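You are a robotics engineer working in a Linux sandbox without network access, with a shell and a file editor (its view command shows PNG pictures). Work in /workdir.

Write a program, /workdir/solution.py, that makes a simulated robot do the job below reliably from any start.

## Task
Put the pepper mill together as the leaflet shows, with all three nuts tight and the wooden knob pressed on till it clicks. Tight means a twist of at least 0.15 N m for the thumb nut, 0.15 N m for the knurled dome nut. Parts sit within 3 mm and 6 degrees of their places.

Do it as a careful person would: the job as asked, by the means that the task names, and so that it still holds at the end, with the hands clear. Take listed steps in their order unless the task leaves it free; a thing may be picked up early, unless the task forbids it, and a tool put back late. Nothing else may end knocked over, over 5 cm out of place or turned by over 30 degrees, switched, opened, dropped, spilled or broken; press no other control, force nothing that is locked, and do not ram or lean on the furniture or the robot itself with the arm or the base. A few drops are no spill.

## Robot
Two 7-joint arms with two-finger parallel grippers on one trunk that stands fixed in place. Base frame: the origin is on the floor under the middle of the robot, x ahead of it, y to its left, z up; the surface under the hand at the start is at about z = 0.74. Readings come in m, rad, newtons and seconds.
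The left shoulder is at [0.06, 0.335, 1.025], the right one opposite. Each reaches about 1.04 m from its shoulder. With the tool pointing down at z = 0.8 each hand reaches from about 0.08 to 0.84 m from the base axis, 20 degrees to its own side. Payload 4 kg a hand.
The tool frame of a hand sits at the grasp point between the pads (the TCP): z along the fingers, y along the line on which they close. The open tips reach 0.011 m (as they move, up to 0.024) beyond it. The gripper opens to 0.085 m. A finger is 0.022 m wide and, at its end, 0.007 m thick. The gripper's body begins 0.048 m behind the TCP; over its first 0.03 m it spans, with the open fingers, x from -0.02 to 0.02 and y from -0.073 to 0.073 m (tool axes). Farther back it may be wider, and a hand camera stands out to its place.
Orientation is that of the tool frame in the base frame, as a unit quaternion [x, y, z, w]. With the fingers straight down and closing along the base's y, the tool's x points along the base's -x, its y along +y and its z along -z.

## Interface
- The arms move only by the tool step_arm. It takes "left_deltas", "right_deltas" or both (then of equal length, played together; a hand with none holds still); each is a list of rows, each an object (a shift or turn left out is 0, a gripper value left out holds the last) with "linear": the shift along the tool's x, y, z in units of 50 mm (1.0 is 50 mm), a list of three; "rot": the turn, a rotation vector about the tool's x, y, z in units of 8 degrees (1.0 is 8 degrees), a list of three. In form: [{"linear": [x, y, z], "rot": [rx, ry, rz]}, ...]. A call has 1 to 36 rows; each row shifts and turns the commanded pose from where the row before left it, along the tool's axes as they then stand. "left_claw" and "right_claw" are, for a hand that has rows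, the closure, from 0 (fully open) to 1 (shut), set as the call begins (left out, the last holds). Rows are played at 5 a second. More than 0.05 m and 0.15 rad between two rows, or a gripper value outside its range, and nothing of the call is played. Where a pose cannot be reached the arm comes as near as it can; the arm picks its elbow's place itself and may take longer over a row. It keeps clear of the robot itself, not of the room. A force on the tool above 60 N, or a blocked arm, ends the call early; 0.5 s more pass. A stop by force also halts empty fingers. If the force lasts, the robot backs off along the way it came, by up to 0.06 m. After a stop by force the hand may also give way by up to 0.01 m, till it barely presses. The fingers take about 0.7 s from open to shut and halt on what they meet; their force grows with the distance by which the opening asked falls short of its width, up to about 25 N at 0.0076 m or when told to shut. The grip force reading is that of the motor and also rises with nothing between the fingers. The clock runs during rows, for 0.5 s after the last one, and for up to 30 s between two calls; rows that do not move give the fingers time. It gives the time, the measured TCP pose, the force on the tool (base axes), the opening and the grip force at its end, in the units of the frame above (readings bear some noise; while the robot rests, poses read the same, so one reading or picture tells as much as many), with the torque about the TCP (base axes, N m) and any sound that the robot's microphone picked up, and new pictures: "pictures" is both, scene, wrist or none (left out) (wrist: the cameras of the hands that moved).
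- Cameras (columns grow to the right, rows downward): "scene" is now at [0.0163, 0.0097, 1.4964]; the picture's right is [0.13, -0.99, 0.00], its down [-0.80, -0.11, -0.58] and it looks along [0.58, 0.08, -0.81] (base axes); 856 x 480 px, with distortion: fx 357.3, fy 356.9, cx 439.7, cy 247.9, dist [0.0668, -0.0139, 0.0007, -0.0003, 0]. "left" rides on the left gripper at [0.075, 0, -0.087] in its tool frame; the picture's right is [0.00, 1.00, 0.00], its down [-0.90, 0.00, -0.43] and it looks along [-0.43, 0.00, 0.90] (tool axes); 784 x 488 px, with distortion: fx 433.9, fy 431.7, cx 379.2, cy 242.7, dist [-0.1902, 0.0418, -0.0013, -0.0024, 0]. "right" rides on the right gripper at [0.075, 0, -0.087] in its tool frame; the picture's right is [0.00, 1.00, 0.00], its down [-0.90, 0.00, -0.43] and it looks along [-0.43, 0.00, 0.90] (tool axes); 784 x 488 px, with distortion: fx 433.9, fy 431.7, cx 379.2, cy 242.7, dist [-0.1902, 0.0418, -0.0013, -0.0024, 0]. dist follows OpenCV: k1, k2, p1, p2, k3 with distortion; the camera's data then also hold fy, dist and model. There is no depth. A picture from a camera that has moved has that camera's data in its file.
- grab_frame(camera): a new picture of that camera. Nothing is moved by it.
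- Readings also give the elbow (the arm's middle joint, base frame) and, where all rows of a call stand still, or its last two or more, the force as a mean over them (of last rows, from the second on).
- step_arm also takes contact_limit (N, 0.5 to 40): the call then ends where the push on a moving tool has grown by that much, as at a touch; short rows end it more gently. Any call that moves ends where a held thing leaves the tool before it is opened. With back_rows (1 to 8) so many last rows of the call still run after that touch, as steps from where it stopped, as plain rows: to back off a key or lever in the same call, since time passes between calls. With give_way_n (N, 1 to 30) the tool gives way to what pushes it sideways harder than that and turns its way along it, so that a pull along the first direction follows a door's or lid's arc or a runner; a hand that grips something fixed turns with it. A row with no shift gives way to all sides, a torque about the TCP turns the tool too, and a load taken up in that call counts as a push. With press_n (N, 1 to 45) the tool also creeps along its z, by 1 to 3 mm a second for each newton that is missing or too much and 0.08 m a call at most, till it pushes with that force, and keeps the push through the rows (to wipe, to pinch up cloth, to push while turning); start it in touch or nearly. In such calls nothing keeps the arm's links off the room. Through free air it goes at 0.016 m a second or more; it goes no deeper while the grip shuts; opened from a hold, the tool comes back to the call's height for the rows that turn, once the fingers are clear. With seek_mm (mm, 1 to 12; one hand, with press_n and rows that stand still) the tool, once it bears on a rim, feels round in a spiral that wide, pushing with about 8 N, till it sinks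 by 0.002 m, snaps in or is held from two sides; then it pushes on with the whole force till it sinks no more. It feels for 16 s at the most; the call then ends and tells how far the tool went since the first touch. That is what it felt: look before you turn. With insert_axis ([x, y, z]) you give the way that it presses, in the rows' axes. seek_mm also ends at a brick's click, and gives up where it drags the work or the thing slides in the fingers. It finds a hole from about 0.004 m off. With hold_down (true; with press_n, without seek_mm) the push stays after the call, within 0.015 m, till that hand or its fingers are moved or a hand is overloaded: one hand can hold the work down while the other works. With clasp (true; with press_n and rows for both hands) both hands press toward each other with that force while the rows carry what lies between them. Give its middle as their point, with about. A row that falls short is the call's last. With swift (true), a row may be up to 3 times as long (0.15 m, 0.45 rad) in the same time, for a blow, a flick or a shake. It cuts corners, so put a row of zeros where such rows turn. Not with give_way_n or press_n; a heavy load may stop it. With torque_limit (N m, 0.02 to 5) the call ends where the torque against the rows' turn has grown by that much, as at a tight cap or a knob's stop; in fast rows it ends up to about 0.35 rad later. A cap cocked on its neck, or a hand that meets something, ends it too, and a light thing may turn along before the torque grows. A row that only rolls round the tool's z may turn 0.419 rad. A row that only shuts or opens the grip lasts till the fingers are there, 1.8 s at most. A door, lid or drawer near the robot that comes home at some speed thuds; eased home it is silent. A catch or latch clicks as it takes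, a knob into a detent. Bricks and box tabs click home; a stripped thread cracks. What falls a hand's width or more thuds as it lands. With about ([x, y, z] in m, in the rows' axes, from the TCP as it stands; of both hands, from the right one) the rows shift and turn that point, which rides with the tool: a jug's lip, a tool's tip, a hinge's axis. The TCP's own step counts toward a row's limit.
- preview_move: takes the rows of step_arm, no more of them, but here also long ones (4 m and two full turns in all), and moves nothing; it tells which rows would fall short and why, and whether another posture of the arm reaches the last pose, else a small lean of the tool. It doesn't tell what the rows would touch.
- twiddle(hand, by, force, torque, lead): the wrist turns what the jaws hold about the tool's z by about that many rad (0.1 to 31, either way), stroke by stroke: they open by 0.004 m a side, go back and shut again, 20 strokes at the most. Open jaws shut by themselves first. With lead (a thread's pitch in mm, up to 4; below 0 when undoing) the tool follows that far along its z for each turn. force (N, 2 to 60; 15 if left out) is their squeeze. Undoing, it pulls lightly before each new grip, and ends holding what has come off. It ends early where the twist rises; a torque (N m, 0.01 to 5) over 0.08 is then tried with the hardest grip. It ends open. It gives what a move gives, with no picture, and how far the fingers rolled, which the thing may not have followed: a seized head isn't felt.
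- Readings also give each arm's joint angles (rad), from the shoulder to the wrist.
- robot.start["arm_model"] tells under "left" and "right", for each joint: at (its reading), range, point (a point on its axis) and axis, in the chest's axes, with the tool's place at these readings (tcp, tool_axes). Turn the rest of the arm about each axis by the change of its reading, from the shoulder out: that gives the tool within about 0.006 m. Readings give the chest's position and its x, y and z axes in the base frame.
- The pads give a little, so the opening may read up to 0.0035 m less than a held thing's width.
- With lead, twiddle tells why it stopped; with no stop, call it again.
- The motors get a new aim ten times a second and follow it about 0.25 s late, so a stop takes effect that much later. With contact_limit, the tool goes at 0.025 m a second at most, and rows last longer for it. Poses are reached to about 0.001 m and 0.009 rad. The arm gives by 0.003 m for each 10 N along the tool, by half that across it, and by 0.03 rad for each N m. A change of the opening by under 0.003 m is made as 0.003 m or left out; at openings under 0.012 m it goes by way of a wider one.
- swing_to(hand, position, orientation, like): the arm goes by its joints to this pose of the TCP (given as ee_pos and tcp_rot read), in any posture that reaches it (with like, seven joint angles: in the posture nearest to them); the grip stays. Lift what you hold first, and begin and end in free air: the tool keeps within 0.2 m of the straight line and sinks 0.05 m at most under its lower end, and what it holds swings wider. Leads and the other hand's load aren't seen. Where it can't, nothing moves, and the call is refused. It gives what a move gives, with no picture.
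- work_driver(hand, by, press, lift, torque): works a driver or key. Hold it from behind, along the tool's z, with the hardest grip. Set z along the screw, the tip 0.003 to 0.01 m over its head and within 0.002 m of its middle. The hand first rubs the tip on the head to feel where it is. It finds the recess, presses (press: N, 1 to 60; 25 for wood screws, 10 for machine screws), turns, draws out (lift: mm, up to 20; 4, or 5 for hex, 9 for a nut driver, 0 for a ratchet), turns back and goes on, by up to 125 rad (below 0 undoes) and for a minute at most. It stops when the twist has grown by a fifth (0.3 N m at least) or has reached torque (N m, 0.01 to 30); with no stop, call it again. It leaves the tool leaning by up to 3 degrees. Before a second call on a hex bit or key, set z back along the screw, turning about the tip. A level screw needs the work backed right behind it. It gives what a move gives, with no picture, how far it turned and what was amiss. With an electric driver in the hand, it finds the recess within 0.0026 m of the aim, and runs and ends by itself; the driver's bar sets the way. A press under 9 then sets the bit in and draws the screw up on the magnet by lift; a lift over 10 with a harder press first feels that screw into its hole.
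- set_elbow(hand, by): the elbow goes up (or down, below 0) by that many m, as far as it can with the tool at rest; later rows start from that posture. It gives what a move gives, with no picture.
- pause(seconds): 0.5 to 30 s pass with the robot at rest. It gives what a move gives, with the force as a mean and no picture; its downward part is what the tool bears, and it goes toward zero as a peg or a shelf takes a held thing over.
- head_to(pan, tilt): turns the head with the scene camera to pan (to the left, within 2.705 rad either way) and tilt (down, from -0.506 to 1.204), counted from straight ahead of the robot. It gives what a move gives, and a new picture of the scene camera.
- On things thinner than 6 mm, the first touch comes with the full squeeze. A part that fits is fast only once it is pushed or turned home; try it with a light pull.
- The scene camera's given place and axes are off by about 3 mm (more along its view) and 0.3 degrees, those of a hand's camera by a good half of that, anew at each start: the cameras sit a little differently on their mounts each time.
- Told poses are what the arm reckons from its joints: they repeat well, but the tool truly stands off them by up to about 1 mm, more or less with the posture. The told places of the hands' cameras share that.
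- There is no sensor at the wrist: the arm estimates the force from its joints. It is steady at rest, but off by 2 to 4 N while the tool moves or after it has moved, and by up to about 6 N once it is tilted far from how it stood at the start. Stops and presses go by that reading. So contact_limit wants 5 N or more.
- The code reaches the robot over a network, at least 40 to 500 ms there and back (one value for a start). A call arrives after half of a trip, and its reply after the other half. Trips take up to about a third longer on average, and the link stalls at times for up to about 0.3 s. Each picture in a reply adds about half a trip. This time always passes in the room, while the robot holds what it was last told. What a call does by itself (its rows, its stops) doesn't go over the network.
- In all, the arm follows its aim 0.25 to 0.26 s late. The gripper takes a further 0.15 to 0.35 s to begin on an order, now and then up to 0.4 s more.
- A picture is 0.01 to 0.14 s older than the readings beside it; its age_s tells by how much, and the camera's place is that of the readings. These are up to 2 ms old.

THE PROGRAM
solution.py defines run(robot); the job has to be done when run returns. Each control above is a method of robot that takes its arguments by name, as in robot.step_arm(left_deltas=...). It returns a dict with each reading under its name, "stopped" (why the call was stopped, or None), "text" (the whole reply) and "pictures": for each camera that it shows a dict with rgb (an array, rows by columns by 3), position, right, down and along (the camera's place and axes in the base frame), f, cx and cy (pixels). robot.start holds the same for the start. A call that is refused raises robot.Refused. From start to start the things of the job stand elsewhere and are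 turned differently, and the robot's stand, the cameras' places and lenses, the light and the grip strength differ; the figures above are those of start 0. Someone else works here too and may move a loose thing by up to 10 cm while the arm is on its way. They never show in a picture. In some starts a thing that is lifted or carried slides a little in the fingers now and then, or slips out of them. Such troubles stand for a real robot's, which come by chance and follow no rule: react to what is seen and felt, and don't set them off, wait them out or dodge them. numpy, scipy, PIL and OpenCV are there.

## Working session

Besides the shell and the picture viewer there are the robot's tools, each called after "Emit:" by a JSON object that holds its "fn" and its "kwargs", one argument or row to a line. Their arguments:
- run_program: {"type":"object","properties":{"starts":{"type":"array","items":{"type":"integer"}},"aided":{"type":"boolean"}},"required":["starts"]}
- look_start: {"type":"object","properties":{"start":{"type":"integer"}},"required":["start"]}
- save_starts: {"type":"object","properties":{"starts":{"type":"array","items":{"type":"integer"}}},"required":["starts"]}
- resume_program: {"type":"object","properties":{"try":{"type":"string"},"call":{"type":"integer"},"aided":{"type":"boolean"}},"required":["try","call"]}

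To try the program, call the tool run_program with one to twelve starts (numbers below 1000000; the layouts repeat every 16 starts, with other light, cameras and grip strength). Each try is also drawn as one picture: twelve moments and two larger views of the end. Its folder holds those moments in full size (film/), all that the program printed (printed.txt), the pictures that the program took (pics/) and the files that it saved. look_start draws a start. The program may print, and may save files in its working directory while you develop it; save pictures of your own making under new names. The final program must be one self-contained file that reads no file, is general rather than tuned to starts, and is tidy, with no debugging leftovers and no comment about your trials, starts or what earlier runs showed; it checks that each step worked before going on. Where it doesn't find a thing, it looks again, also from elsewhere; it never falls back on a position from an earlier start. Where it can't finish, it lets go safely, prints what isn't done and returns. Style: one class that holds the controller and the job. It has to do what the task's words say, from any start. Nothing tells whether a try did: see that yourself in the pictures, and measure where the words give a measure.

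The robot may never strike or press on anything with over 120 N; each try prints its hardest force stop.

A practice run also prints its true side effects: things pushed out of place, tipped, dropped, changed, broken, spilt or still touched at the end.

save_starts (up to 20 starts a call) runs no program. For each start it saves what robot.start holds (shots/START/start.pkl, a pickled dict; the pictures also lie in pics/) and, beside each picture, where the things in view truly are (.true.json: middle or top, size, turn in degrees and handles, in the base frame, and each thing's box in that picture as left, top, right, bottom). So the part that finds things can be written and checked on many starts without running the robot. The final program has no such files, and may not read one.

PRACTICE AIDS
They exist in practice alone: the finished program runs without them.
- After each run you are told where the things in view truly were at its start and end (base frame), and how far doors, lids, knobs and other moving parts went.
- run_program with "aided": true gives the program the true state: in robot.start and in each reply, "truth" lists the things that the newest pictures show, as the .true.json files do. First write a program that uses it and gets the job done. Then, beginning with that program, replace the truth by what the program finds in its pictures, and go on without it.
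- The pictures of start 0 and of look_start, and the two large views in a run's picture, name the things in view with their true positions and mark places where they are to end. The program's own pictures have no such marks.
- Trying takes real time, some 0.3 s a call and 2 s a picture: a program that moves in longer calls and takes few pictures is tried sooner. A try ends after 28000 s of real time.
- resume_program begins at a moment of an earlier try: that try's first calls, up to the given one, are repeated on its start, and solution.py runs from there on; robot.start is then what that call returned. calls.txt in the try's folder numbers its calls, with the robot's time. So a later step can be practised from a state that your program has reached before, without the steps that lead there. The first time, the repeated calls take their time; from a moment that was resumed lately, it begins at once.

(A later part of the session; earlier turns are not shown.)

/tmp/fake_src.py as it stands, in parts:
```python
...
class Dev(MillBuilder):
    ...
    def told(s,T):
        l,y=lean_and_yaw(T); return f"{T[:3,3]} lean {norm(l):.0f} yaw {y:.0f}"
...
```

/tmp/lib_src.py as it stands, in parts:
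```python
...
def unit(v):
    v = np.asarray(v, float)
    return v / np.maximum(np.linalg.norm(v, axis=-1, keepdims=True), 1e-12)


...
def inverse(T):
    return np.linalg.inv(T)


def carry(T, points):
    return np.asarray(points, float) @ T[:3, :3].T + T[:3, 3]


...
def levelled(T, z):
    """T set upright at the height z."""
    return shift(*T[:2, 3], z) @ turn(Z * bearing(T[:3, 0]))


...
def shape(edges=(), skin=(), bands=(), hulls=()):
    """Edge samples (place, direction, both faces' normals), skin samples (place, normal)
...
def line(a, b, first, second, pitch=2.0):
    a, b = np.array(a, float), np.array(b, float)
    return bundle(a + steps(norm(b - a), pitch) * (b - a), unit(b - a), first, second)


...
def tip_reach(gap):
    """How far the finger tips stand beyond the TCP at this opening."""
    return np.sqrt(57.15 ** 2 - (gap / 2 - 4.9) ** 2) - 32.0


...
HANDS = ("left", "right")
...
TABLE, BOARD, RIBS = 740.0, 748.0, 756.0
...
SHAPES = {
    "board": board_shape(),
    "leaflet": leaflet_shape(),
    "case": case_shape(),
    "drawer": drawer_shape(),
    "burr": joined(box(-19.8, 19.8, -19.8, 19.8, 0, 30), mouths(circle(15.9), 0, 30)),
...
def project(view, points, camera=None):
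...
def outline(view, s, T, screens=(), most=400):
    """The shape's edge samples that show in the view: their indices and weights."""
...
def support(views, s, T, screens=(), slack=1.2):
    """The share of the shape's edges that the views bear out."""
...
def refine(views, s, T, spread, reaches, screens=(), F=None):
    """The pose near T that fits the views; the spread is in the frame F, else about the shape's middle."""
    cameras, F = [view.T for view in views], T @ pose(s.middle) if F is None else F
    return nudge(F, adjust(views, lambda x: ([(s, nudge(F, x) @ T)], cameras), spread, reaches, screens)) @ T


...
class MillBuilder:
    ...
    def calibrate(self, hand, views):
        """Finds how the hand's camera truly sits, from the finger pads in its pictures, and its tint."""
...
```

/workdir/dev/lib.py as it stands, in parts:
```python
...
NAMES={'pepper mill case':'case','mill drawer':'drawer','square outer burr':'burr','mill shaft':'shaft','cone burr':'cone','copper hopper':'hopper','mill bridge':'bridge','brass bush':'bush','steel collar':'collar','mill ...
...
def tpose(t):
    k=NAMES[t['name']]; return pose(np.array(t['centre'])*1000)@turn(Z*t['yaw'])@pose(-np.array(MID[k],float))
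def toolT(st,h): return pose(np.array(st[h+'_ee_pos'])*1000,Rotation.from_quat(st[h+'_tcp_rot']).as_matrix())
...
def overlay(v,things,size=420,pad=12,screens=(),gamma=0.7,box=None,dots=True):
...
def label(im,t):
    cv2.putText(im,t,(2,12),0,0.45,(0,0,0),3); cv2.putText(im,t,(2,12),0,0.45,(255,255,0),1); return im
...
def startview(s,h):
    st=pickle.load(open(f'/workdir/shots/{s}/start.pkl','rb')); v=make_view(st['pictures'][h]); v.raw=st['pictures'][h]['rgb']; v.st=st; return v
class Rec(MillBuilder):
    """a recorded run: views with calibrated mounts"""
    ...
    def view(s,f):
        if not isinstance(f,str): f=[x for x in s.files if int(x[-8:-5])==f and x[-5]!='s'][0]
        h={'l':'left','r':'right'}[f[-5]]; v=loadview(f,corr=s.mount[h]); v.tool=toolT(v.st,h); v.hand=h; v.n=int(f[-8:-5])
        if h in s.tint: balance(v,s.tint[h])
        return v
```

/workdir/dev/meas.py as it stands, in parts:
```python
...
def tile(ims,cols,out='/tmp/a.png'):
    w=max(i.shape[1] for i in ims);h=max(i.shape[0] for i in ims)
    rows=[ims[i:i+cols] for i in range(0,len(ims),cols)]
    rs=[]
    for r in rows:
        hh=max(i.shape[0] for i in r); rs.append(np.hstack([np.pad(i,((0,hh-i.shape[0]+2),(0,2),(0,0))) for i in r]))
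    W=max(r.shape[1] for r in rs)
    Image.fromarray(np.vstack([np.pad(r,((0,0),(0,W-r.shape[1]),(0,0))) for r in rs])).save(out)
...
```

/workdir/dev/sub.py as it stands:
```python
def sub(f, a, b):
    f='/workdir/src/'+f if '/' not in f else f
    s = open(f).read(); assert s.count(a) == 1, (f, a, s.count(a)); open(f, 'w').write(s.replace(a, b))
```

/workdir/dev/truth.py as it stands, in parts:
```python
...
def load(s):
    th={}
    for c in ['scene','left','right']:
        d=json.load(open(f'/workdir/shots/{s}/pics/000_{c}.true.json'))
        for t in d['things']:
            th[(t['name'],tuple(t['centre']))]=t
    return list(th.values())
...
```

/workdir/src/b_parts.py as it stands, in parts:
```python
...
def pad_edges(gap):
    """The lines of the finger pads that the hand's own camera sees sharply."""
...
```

View /tmp/a.png

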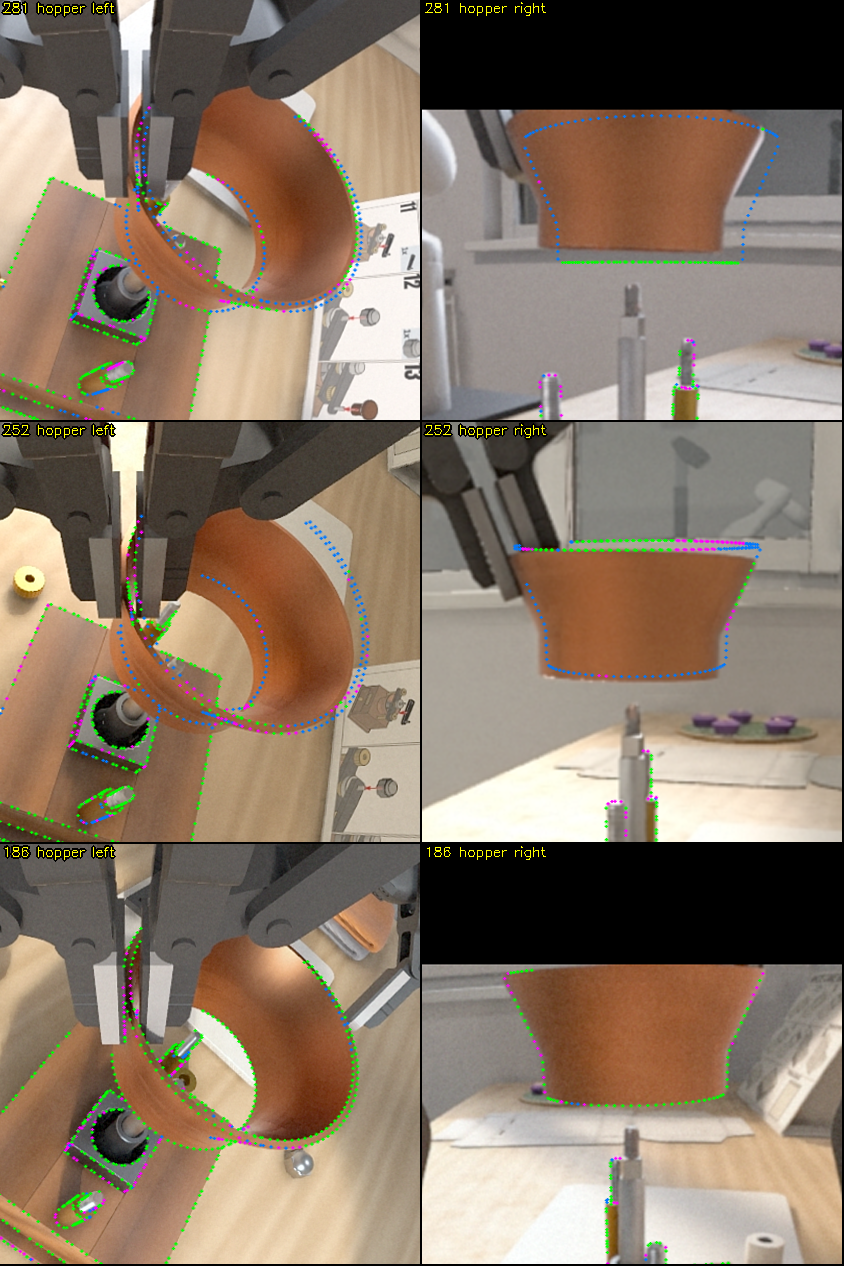

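```bash
cd /workdir; cat > dev/stack.py <<'E'
import cv2,numpy as np,sys
ims=[cv2.imread(f) for f in sys.argv[1:]]
ims=[i[:, :np.flatnonzero(i.max((0,2)))[-1]+1] for i in ims]; w=max(i.shape[1] for i in ims)
cv2.imwrite('/tmp/a.png',np.vstack([np.pad(i,((0,0),(0,w-i.shape[1]),(0,0))) for i in ims]))
E
SIZE=380 COLS=4 ZOOM=0,0,150,95 dev/py gv.py 012_start5 150 153; cp /tmp/a.png /tmp/b.png;  SIZE=380 COLS=4 ZOOM=0,0,150,95 dev/py gv.py 012_start14 132 135; cp /tmp/a.png /tmp/c.png; python3 dev/stack.py /tmp/b.png /tmp/c.png
```

```text
(no output)
```

View /tmp/a.png

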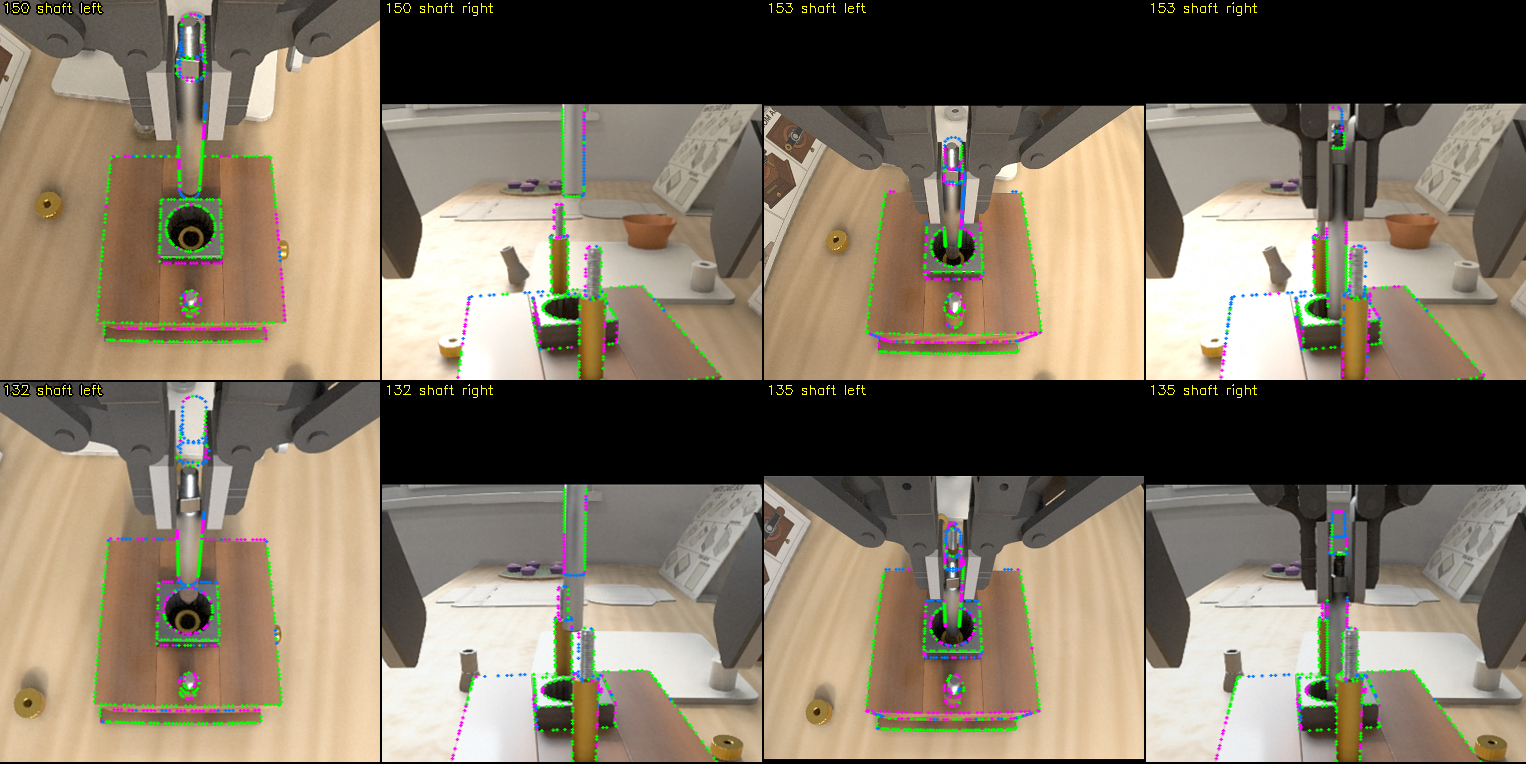

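```bash
cd /workdir; sed -n '1,/^def case_shape/p' src/b_parts.py | head -75; cat > /tmp/t.py <<'E'
from lib import *
ims=[]
for run,h in (('012_start14','left'),('012_start12','right'),('012_start0','left')):
    R=Rec(run); v=R.view([f for f in R.files if f[-5]==h[0]][1]); v.screens=[]
    pads=pad_edges(v.st[h+'_finger_gap']*1000); idx,w=outline(v,pads,v.tool); px=project(v,carry(v.tool,pads.edges[idx,0]))
    for side in (px[:,0]<392,px[:,0]>392):
        ims.append(label(overlay(v,[(pads,v.tool)],480,box=(*(px[side].min(0)-12),*(px[side].max(0)+12)),gamma=0.5),run+h))
tile(ims,6)
E
dev/py /tmp/t.py
```

```text
# ---------------------------------------------------------------- the gripper

def tip_reach(gap):
    """How far the finger tips stand beyond the TCP at this opening."""
    return np.sqrt(57.15 ** 2 - (gap / 2 - 4.9) ** 2) - 32.0


def link(a, b, half_width, half_thickness):
    """A bar between two (y, z) points of the tool frame."""
    run = np.subtract(b, a)
    bar = block(-half_width, half_width, -half_thickness, norm(run) + half_thickness,
                -half_thickness, half_thickness, 5.0)
    return posed(bar, shift(0, *a) @ turn(X * bearing(run)))


@lru_cache(maxsize=None)
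def gripper_at(gap):
    half, tip = gap / 2, tip_reach(gap)
    finger = joined(block(-11, 11, half, half + 7.6, tip - 38, tip),
                    block(-11, 11, half + 7.6, half + 14, tip - 38, tip - 5.5, 4.0),
                    block(-15, 15, half, half + 18, tip - 57, tip - 35, 5.0),
                    block(-14, 14, half + 18, half + 33, tip - 57, tip - 42, 5.0),
                    link((half + 8, tip - 61), (13, -82), 19.5, 7.5),
                    link((half + 26, tip - 50), (62, -68 - gap / 5), 13.5, 7.5))
    return joined(finger, posed(finger, turn(Z * 180)),
                  block(-15, 15, -42, 42, -100, -48, 6.0), block(-39, 39, -39, 39, -330, -100, 12.0),
                  block(-56, -30, -18, 18, -121, -81, 7.0), block(60, 98, -20, 20, -118, -92, 7.0),
                  block(35, 86, -49, 49, -169, -142, 9.0), block(82, 98, -20, 20, -92, -90, 7.0))


def gripper(gap):
    return gripper_at(round(float(gap) * 2) / 2)


def thinned(points, sizes):
    """One point of each voxel: the one that sticks out most, forward and sideways."""
    order = np.argsort(-points[:, 2] - np.hypot(*points.T[:2]))
    voxels = np.floor(points / np.reshape(sizes, (-1, 1)))[order]
    return points[order[np.unique(voxels, axis=0, return_index=True)[1]]]


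@lru_cache(maxsize=None)
def gripper_points(gap):
    """Points of the gripper, each with the headroom that it should keep: the tips need the least."""
    points = gripper(gap).skin[:, 0]
    behind = tip_reach(gap) - points[:, 2]
    points = np.r_[thinned(points[behind < 20], 4), thinned(points[behind >= 20], 9)]
    return np.c_[points, np.minimum(8, 0.6 + 0.2 * (tip_reach(gap) - points[:, 2]))]


def pad_edges(gap):
    """The lines of the finger pads that the hand's own camera sees sharply."""
    half, tip = gap / 2, tip_reach(gap)
    runs = [((11, half + 1.6, tip - 35), (11, half + 1.6, tip - 2), 1.5),
            ((11, half + 6.7, tip - 33), (11, half + 6.7, tip - 2), 1.5),
            ((11, half + 2.5, tip), (11, half + 6, tip), 0.45),
            ((-10.7, half, tip - 35), (-10.7, half, tip - 4), 1.5),
            ((-8, half, tip), (8, half, tip), 1.2)]
    return shape([line(np.multiply(a, (1, side, 1)), np.multiply(b, (1, side, 1)), unit(X - Z), unit(Z - X), pitch)
                  for a, b, pitch in runs for side in (1, -1)])


# ---------------------------------------------------------------- the arms

HANDS = ("left", "right")
SIDE = {"left": 1, "right": -1}
OTHER = {"left": "right", "right": "left"}
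CAMERA, SIGHT, SIGHT_ANGLE = np.array([75.0, 0, -87]), unit([-0.43, 0, 0.903]), 25.5
UPPER_ARM, FOREARM, WRIST_TO_TCP = 421.0, 314.4, 309.5


def posture(hand, shoulder, poses):
    """With the elbow up: the wrist's distance from the shoulder, its bend and its roll (0 to 360)."""
    poses = np.asarray(poses)
    arm = poses[..., :3, 3] - WRIST_TO_TCP * poses[..., :3, 2] - shoulder
```

View /tmp/a.png

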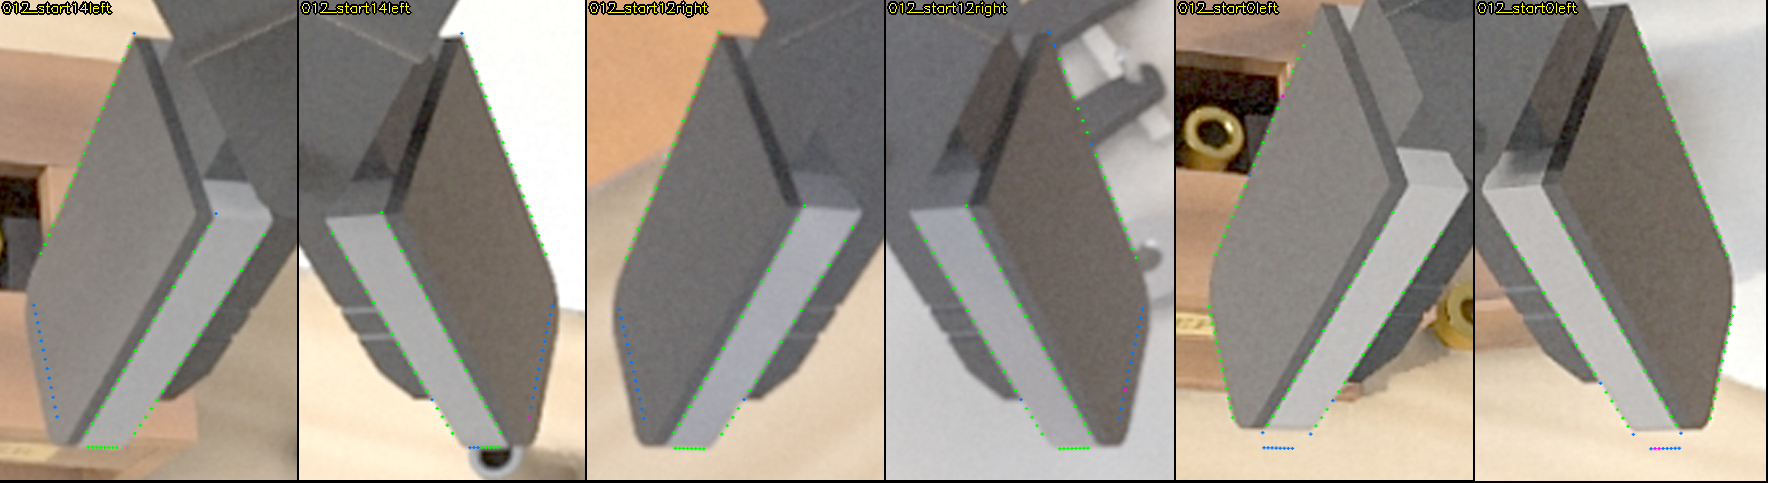

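```bash
cd /workdir; cat > dev/mount.py <<'E'
"""reference mounts from the true case pose in many views"""
from lib import *
np.set_printoptions(precision=2)
out={}
for run in sys.argv[1:]:
    R=Rec(run); d=R.d
    for h in HANDS:
        vs=[];Cs=[];S=[]
        fs=[f for f in R.files if f[-5]==h[0] and int(f[-8:-5])>0]
        for f in fs:
            a=pickle.load(open(f,'rb'))
            if 'gauge' not in a['who'] and 'overview' not in a['who'] and 'find_case' not in a['who']: continue
            tc=[t for t in a['truth'] or [] if t['name']=='pepper mill case']
            if not tc: continue
            key=(tuple(np.round(np.array(a['pic']['position'])*25)),tuple(np.round(np.array(a['pic']['along'])*5)))
            if key in S: continue
            S.append(key); v=R.view(f); C=levelled(tpose(tc[0]),TABLE)
            oth=[(SHAPES[NAMES[t['name']]],tpose(t)) for t in a['truth'] if NAMES.get(t['name']) in('drawer','hopper','bridge','burr') and t['tilt']<10]
            v.screens+=oth
            if len(outline(v,SHAPES['case'],C)[0])<100: continue
            v.responses=None; v.tone=None; v.raw=None; vs.append(v); Cs.append(C)
            if len(vs)>=26: break
        # per view camera offset
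        m=R.mount[h].copy(); rows=[]
        for it in range(2):
            rows=[]
            for v,C in zip(vs,Cs):
                v.T=v.told@m; T=refine([v],SHAPES['case'],C,(3,3,3,0.1,0.1,0.6),(6,4,2.5,1.5)); s=support([v],SHAPES['case'],T)
                if s>0.5: rows.append(v.told[:3,:3].T@(carry(C,(0,0,70))-carry(T,(0,0,70))))
            rows=np.array(rows); m[:3,3]+=np.median(rows,0)
        print(run,h,len(rows),'pad',R.mount[h][:3,3],'truth',m[:3,3],'diff',m[:3,3]-R.mount[h][:3,3],'mad',np.median(abs(rows-np.median(rows,0)),0),flush=True); out[run,h]=m
pickle.dump(out,open(f'/tmp/mounts_{sys.argv[1]}.pkl','wb'))
E
export OMP_NUM_THREADS=1 OPENBLAS_NUM_THREADS=1; (dev/py mount.py 012_start{0,1,5} > /tmp/o1 2>&1 & dev/py mount.py 012_start{8,12,14} > /tmp/o2 2>&1; wait); cat /tmp/o1 /tmp/o2
```

```text
012_start0 left 26 pad [0.52 1.1  0.64] truth [1.4  1.32 1.06] diff [0.88 0.22 0.42] mad [0.29 0.52 0.22]
012_start0 right 25 pad [-1.79 -0.36  2.24] truth [-2.99 -1.2   2.29] diff [-1.19 -0.84  0.05] mad [0.19 0.36 0.31]
012_start1 left 12 pad [-0.33  0.01 -0.03] truth [-0.04  1.13  0.3 ] diff [0.29 1.12 0.33] mad [0.56 0.41 0.81]
012_start1 right 10 pad [ 0.75 -1.34  3.97] truth [ 1.07 -0.46  4.39] diff [0.32 0.88 0.42] mad [1.48 1.23 0.21]
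012_start5 left 22 pad [ 0.14 -0.76 -4.11] truth [-0.45  0.47 -4.05] diff [-0.59  1.24  0.06] mad [0.29 0.9  0.21]
012_start5 right 17 pad [-0.76  0.56  5.14] truth [-1.18  1.34  5.94] diff [-0.42  0.78  0.8 ] mad [0.69 0.52 0.32]
012_start8 left 26 pad [ 0.92 -0.46 -0.47] truth [0.92 0.23 0.  ] diff [0.   0.69 0.48] mad [0.32 0.27 0.31]
012_start8 right 25 pad [-1.26  0.1   3.94] truth [-0.7   1.62  1.03] diff [ 0.56  1.52 -2.91] mad [0.2  0.17 0.26]
012_start12 left 17 pad [ 1.59 -0.6   0.47] truth [ 0.84 -0.39  0.77] diff [-0.75  0.21  0.3 ] mad [0.26 0.5  0.13]
012_start12 right 10 pad [ 2.15 -2.2   4.15] truth [ 2.27 -0.55  0.66] diff [ 0.13  1.65 -3.49] mad [0.49 0.28 0.45]
012_start14 left 13 pad [ 1.77 -0.08 -2.07] truth [ 1.28  2.17 -5.25] diff [-0.49  2.25 -3.18] mad [0.18 0.18 0.09]
012_start14 right 9 pad [0.58 1.25 1.75] truth [0.96 2.42 2.62] diff [0.39 1.17 0.87] mad [0.33 0.1  0.18]
```

```bash
cd /workdir; cat > /tmp/t.py <<'E'
from lib import *
ref={}
for f in glob.glob('/tmp/mounts_*.pkl'): ref.update(pickle.load(open(f,'rb')))
def pads2(gap,dz):
    half, tip = gap / 2, tip_reach(gap)
    runs = [((11, half + 1.6, tip - 35), (11, half + 1.6, tip - 6), 1.5),
            ((11, half + 6.7, tip - 33), (11, half + 6.7, tip - 6), 1.5),
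            ((11, half + 2.5, tip-dz), (11, half + 6, tip-dz), 0.45),
            ((-10.7, half, tip - 35), (-10.7, half, tip - 5), 1.5),
            ((-7, half, tip), (7, half, tip), 1.2)]
    return shape([line(np.multiply(a, (1, side, 1)), np.multiply(b, (1, side, 1)), unit(X - Z), unit(Z - X), pitch) for a, b, pitch in runs for side in (1, -1)])
dzs=np.arange(1.5,5,0.25); tot=[]
for (run,h),m in ref.items():
    R=Rec(run); vs=[R.view(f) for f in [f for f in R.files if f[-5]==h[0]][1:5]]; gap=vs[0].st[h+'_finger_gap']*1000
    told=inverse(vs[0].tool)@vs[0].told
    own=[SimpleNamespace(**{**vars(v),'T':told,'screens':[]}) for v in vs]
    T0=told@inverse(m)@inverse(told); row=[]
    for dz in dzs:
        p=pads2(gap,dz); T=refine(own,p,T0,(2,2,2,.15,.15,.15),(4,2,1.5,1.5)); row.append((support(own,p,T,slack=0.6),*(inverse(told)@inverse(T)@told)[:3,3]))
    row=np.array(row); k=row[:,0].argmax(); print(run,h,dzs[k],row[k],'diff',m[:3,3]-row[k,1:]); tot.append(row[:,0])
print(np.c_[dzs,np.mean(tot,0)].T.round(3).tolist())
E
dev/py /tmp/t.py
```

```text
012_start8 left 3.25 [ 0.9   0.88 -0.48 -0.49] diff [0.04 0.71 0.49]
012_start8 right 3.25 [ 0.92 -1.32  1.54  1.01] diff [0.63 0.08 0.02]
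012_start12 left 3.25 [ 0.94  1.51 -0.62  0.43] diff [-0.67  0.23  0.34]
012_start12 right 3.0 [ 0.91  2.   -0.81  1.33] diff [ 0.27  0.26 -0.67]
012_start14 left 3.25 [ 0.92  1.81  1.32 -5.04] diff [-0.53  0.85 -0.21]
012_start14 right 3.25 [0.92 0.53 1.26 1.73] diff [0.44 1.17 0.89]
012_start0 left 3.25 [0.93 0.51 1.11 0.63] diff [0.89 0.22 0.43]
012_start0 right 3.0 [ 0.49 -2.72 -0.63  0.44] diff [-0.27 -0.57  1.85]
012_start1 left 3.25 [ 0.87 -0.53  0.03 -0.08] diff [0.49 1.1  0.38]
012_start1 right 3.25 [ 0.91  0.64 -1.3   3.93] diff [0.43 0.84 0.47]
012_start5 left 3.25 [ 0.9   0.12 -0.79 -4.12] diff [-0.57  1.26  0.07]
012_start5 right 3.0 [ 0.89 -0.77  0.58  5.14] diff [-0.41  0.76  0.8 ]
[[1.5, 1.75, 2.0, 2.25, 2.5, 2.75, 3.0, 3.25, 3.5, 3.75, 4.0, 4.25, 4.5, 4.75], [0.78, 0.779, 0.779, 0.775, 0.796, 0.84, 0.868, 0.874, 0.859, 0.815, 0.78, 0.768, 0.761, 0.757]]
```

```bash
cd /workdir; cat > /tmp/e.py <<'E'
from sub import sub
sub('b_parts.py','''    runs = [((11, half + 1.6, tip - 35), (11, half + 1.6, tip - 2), 1.5),
            ((11, half + 6.7, tip - 33), (11, half + 6.7, tip - 2), 1.5),
            ((11, half + 2.5, tip), (11, half + 6, tip), 0.45),
            ((-10.7, half, tip - 35), (-10.7, half, tip - 4), 1.5),
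            ((-8, half, tip), (8, half, tip), 1.2)]''','''    runs = [((11, half + 1.6, tip - 35), (11, half + 1.6, tip - 6), 1.5),
            ((11, half + 6.7, tip - 33), (11, half + 6.7, tip - 6), 1.5),
            ((11, half + 2.5, tip - 3.2), (11, half + 6, tip - 3.2), 0.45),
            ((-10.7, half, tip - 35), (-10.7, half, tip - 5), 1.5),
            ((-7, half, tip), (7, half, tip), 1.2)]''')
E
dev/py /tmp/e.py; cat > dev/recal.py <<'E'
from lib import *
ref={}
for f in glob.glob('/tmp/mounts_*.pkl'): ref.update(pickle.load(open(f,'rb')))
for run in sys.argv[1:]:
    R=Rec(run); R.say=lambda *a:print(run,*a,'diff',ref[run,a[1]][:3,3]-a[3] if (run,a[1]) in ref else '')
    for h in HANDS:
        R.mount[h]=np.eye(4); R.tint.pop(h,None)
        vs=[R.view(f) for f in [f for f in R.files if f[-5]==h[0]][1:7]]; R.state=vs[0].st; R.calibrate(h,vs)
    pickle.dump({'mount':R.mount,'tint':R.tint},open(R.d+'/ck_zzz.pkl','wb'))
E
dev/py recal.py 012_start{0,1,5,8,12,14}; cat > /tmp/t.py <<'E'
from lib import *
class C(MillBuilder):
    def __init__(s): s.mount={}; s.tint={}; s.out=[]
    def say(s,*a): s.out.append((a[2],*a[3]))
c=C()
for k in range(16):
    for h in HANDS:
        v=startview(k,h); v.tool=toolT(v.st,h); c.state=v.st; c.calibrate(h,[v])
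o=np.array(c.out); print(np.sort(o[:,0])); print(o[::2].mean(0),o[1::2].mean(0),o.std(0),abs(o).max(0))
E
dev/py /tmp/t.py; sed -n '1,/^FREEDOMS/p' src/d_search.py | grep -n -A22 -E '^def (merit|settled|paint|likeness)' | head -90
```

```text
012_start0 calibrate left 0.9540086773696239 [0.51 1.14 0.64] [0.2 0.3] diff [0.89 0.19 0.43]
012_start0 calibrate right 0.9426433995819233 [-1.73 -0.4   2.22] [0.23 0.32] diff [-1.25 -0.8   0.07]
012_start1 calibrate left 0.9102989359888661 [-0.44  0.01 -0.07] [0.2  0.34] diff [0.4  1.12 0.37]
012_start1 calibrate right 0.9167176632750349 [ 0.67 -1.35  3.96] [0.24 0.37] diff [0.41 0.9  0.43]
012_start5 calibrate left 0.9317388755389726 [ 0.11 -0.71 -4.14] [0.23 0.37] diff [-0.56  1.18  0.09]
012_start5 calibrate right 0.9301955227414443 [-0.72  0.54  5.11] [0.22 0.34] diff [-0.46  0.8   0.83]
012_start8 calibrate left 0.9325964988628627 [ 0.88 -0.45 -0.48] [0.19 0.27] diff [0.04 0.69 0.48]
012_start8 calibrate right 0.9494817233887305 [-1.26  1.45  1.06] [0.17 0.26] diff [ 0.56  0.17 -0.03]
012_start12 calibrate left 0.9525154763185855 [ 1.54 -0.59  0.44] [0.18 0.25] diff [-0.7   0.2   0.33]
012_start12 calibrate right 0.9291249374040108 [ 2.13 -0.87  1.31] [0.19 0.25] diff [ 0.15  0.31 -0.65]
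012_start14 calibrate left 0.9470232388297992 [ 1.79  1.37 -5.03] [0.18 0.28] diff [-0.51  0.8  -0.22]
012_start14 calibrate right 0.9405164166042477 [0.56 1.26 1.74] [0.19 0.29] diff [0.4  1.16 0.88]
[0.73 0.82 0.86 0.88 0.89 0.89 0.9  0.9  0.91 0.91 0.91 0.91 0.91 0.92 0.92 0.92 0.92 0.93 0.93 0.93 0.94 0.94 0.94 0.94 0.94 0.94 0.94 0.94 0.95 0.95 0.96 0.96]
[ 0.92  0.45  0.64 -1.34] [ 0.91 -0.23  0.25  0.5 ] [0.04 1.25 1.09 2.14] [0.96 2.99 2.35 4.88]
26:def likeness(tones, kind):
27-    mean, spread = np.float32(PAINTS[PAINT_OF[kind]])
28-    colour = np.exp(-0.5 * (((tones[..., :3] - mean) / spread) ** 2).sum(-1))
29-    if kind == "dome":
30-        return colour * np.clip(tones[..., 3] / 0.4, 0.3, 1) ** 2
31-    return 0.3 + 0.7 * colour if kind == "drawer" else colour
32-
33-
34-def facing(view, s, T, screens=(), most=120):
35-    """Points of the shape's skin that face the camera and show in the view."""
36-    eye = carry(inverse(T), view.T[:3, 3])
37-    skin = s.skin[(unit(eye - s.skin[:, 0]) * s.skin[:, 1]).sum(1) > 0.45]
38-    skin = skin[np.linspace(0, len(skin) - 1, min(len(skin), most)).astype(int)]
39-    points = carry(T, skin[:, 0] + 0.4 * skin[:, 1])
40-    return points[in_sight(view, points, [(s, T), *screens])]
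41-
42-
43:def paint(views, kind, s, T, screens=()):
44-    """How well the colours where the shape would show agree with those of a kind."""
45-    matches = []
46-    for view in views:
47-        points = facing(view, s, T, screens)
48-        if len(points):
49-            matches.append(likeness(sample(view.tone, project(view, points)[None] / 2)[0], kind))
50-    return float(np.concatenate(matches).mean()) if matches else 0.0
51-
52-
53:def merit(views, kind, T, screens=()):
54-    """How sure it is that a thing of this kind lies at T."""
55-    s = SHAPES[kind]
56-    score = support(views, s, T, screens) * min(1.0, 1.5 * paint(views, kind, s, T, screens)) ** 0.7
57-    if kind == "drawer":
58-        score *= 0.6 + 0.4 * min(1.0, 2.5 * paint(views, "nut", block(-4, 4, -18.2, -12, 13, 23.2), T, [(s, T)]))
59-    return score
60-
61-
62-@lru_cache(maxsize=None)
63-def stances(kind):
64-    """The ways a thing may rest on level ground: its pose, and its outline and skin as seen from above.
65-
66-    The outline is given in cells, heights and directions, the skin in cells and heights.
67-    """
68-    s, found = SHAPES[kind], []
69-    for tilt in TILTS.get(kind, ANY_TILT):
70-        T = turn(Y * tilt) @ pose(-s.middle)
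71-        points = carry(T, s.skin[:, 0])
72-        T = moved(T, -Z * points[:, 2].min())
73-        index, weights = outline(FROM_ABOVE, s, T)
74-        weights *= carry(T, s.edges[index, 0])[:, 2] < 140
75-        even = (np.arange(48) + 0.5) / 48
--
173:def settled(views, kind, T, screens=()):
174-    """The pose near T that fits the views best, and its merit."""
175-    s = SHAPES[kind]
176-    sharpness = [len(facing(view, s, T, screens, 30)) * view.focal[0] / norm(view.T[:3, 3] - T[:3, 3])
177-                 for view in views]
178-    views = [views[k] for k in np.argsort(sharpness)[::-1][:4] if sharpness[k] > 0.2 * max(sharpness)]
179-    spin = 8 if kind in PERIOD or kind == "dome" else 0.01
180-    trials = []
181-    for start in [T, T @ turn(Z * 22.5)] if kind == "dome" else [T]:
182-        if abs(T[2, 2]) > 0.999:
183-            P = refine(views, s, start, (5, 5, 2, 0.05, 0.05, spin), WIDE, screens)
184-            trials.append((merit(views, kind, P, screens), P))
185-        if kind not in YAWS and kind != "board":
186-            P = refine(views, s, start, (5, 5, 4, 12, 12, spin), WIDE, screens)
187-            trials.append((0.9 * merit(views, kind, P, screens), P))
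188-    return max(trials, key=lambda trial: trial[0])
189-
190-
191-def search(field, kind, places, keep):
192-    """Where a thing of this kind may lie: (merit, pose) pairs, the best first."""
193-    found = [max((settled(field.views, kind, T) for T in poses), key=lambda entry: entry[0])
194-             for poses in proposals(field, kind, FLOORS.get(kind, (TABLE, BOARD)), places, keep)]
195-    return sorted(found, key=lambda entry: -entry[0])
```

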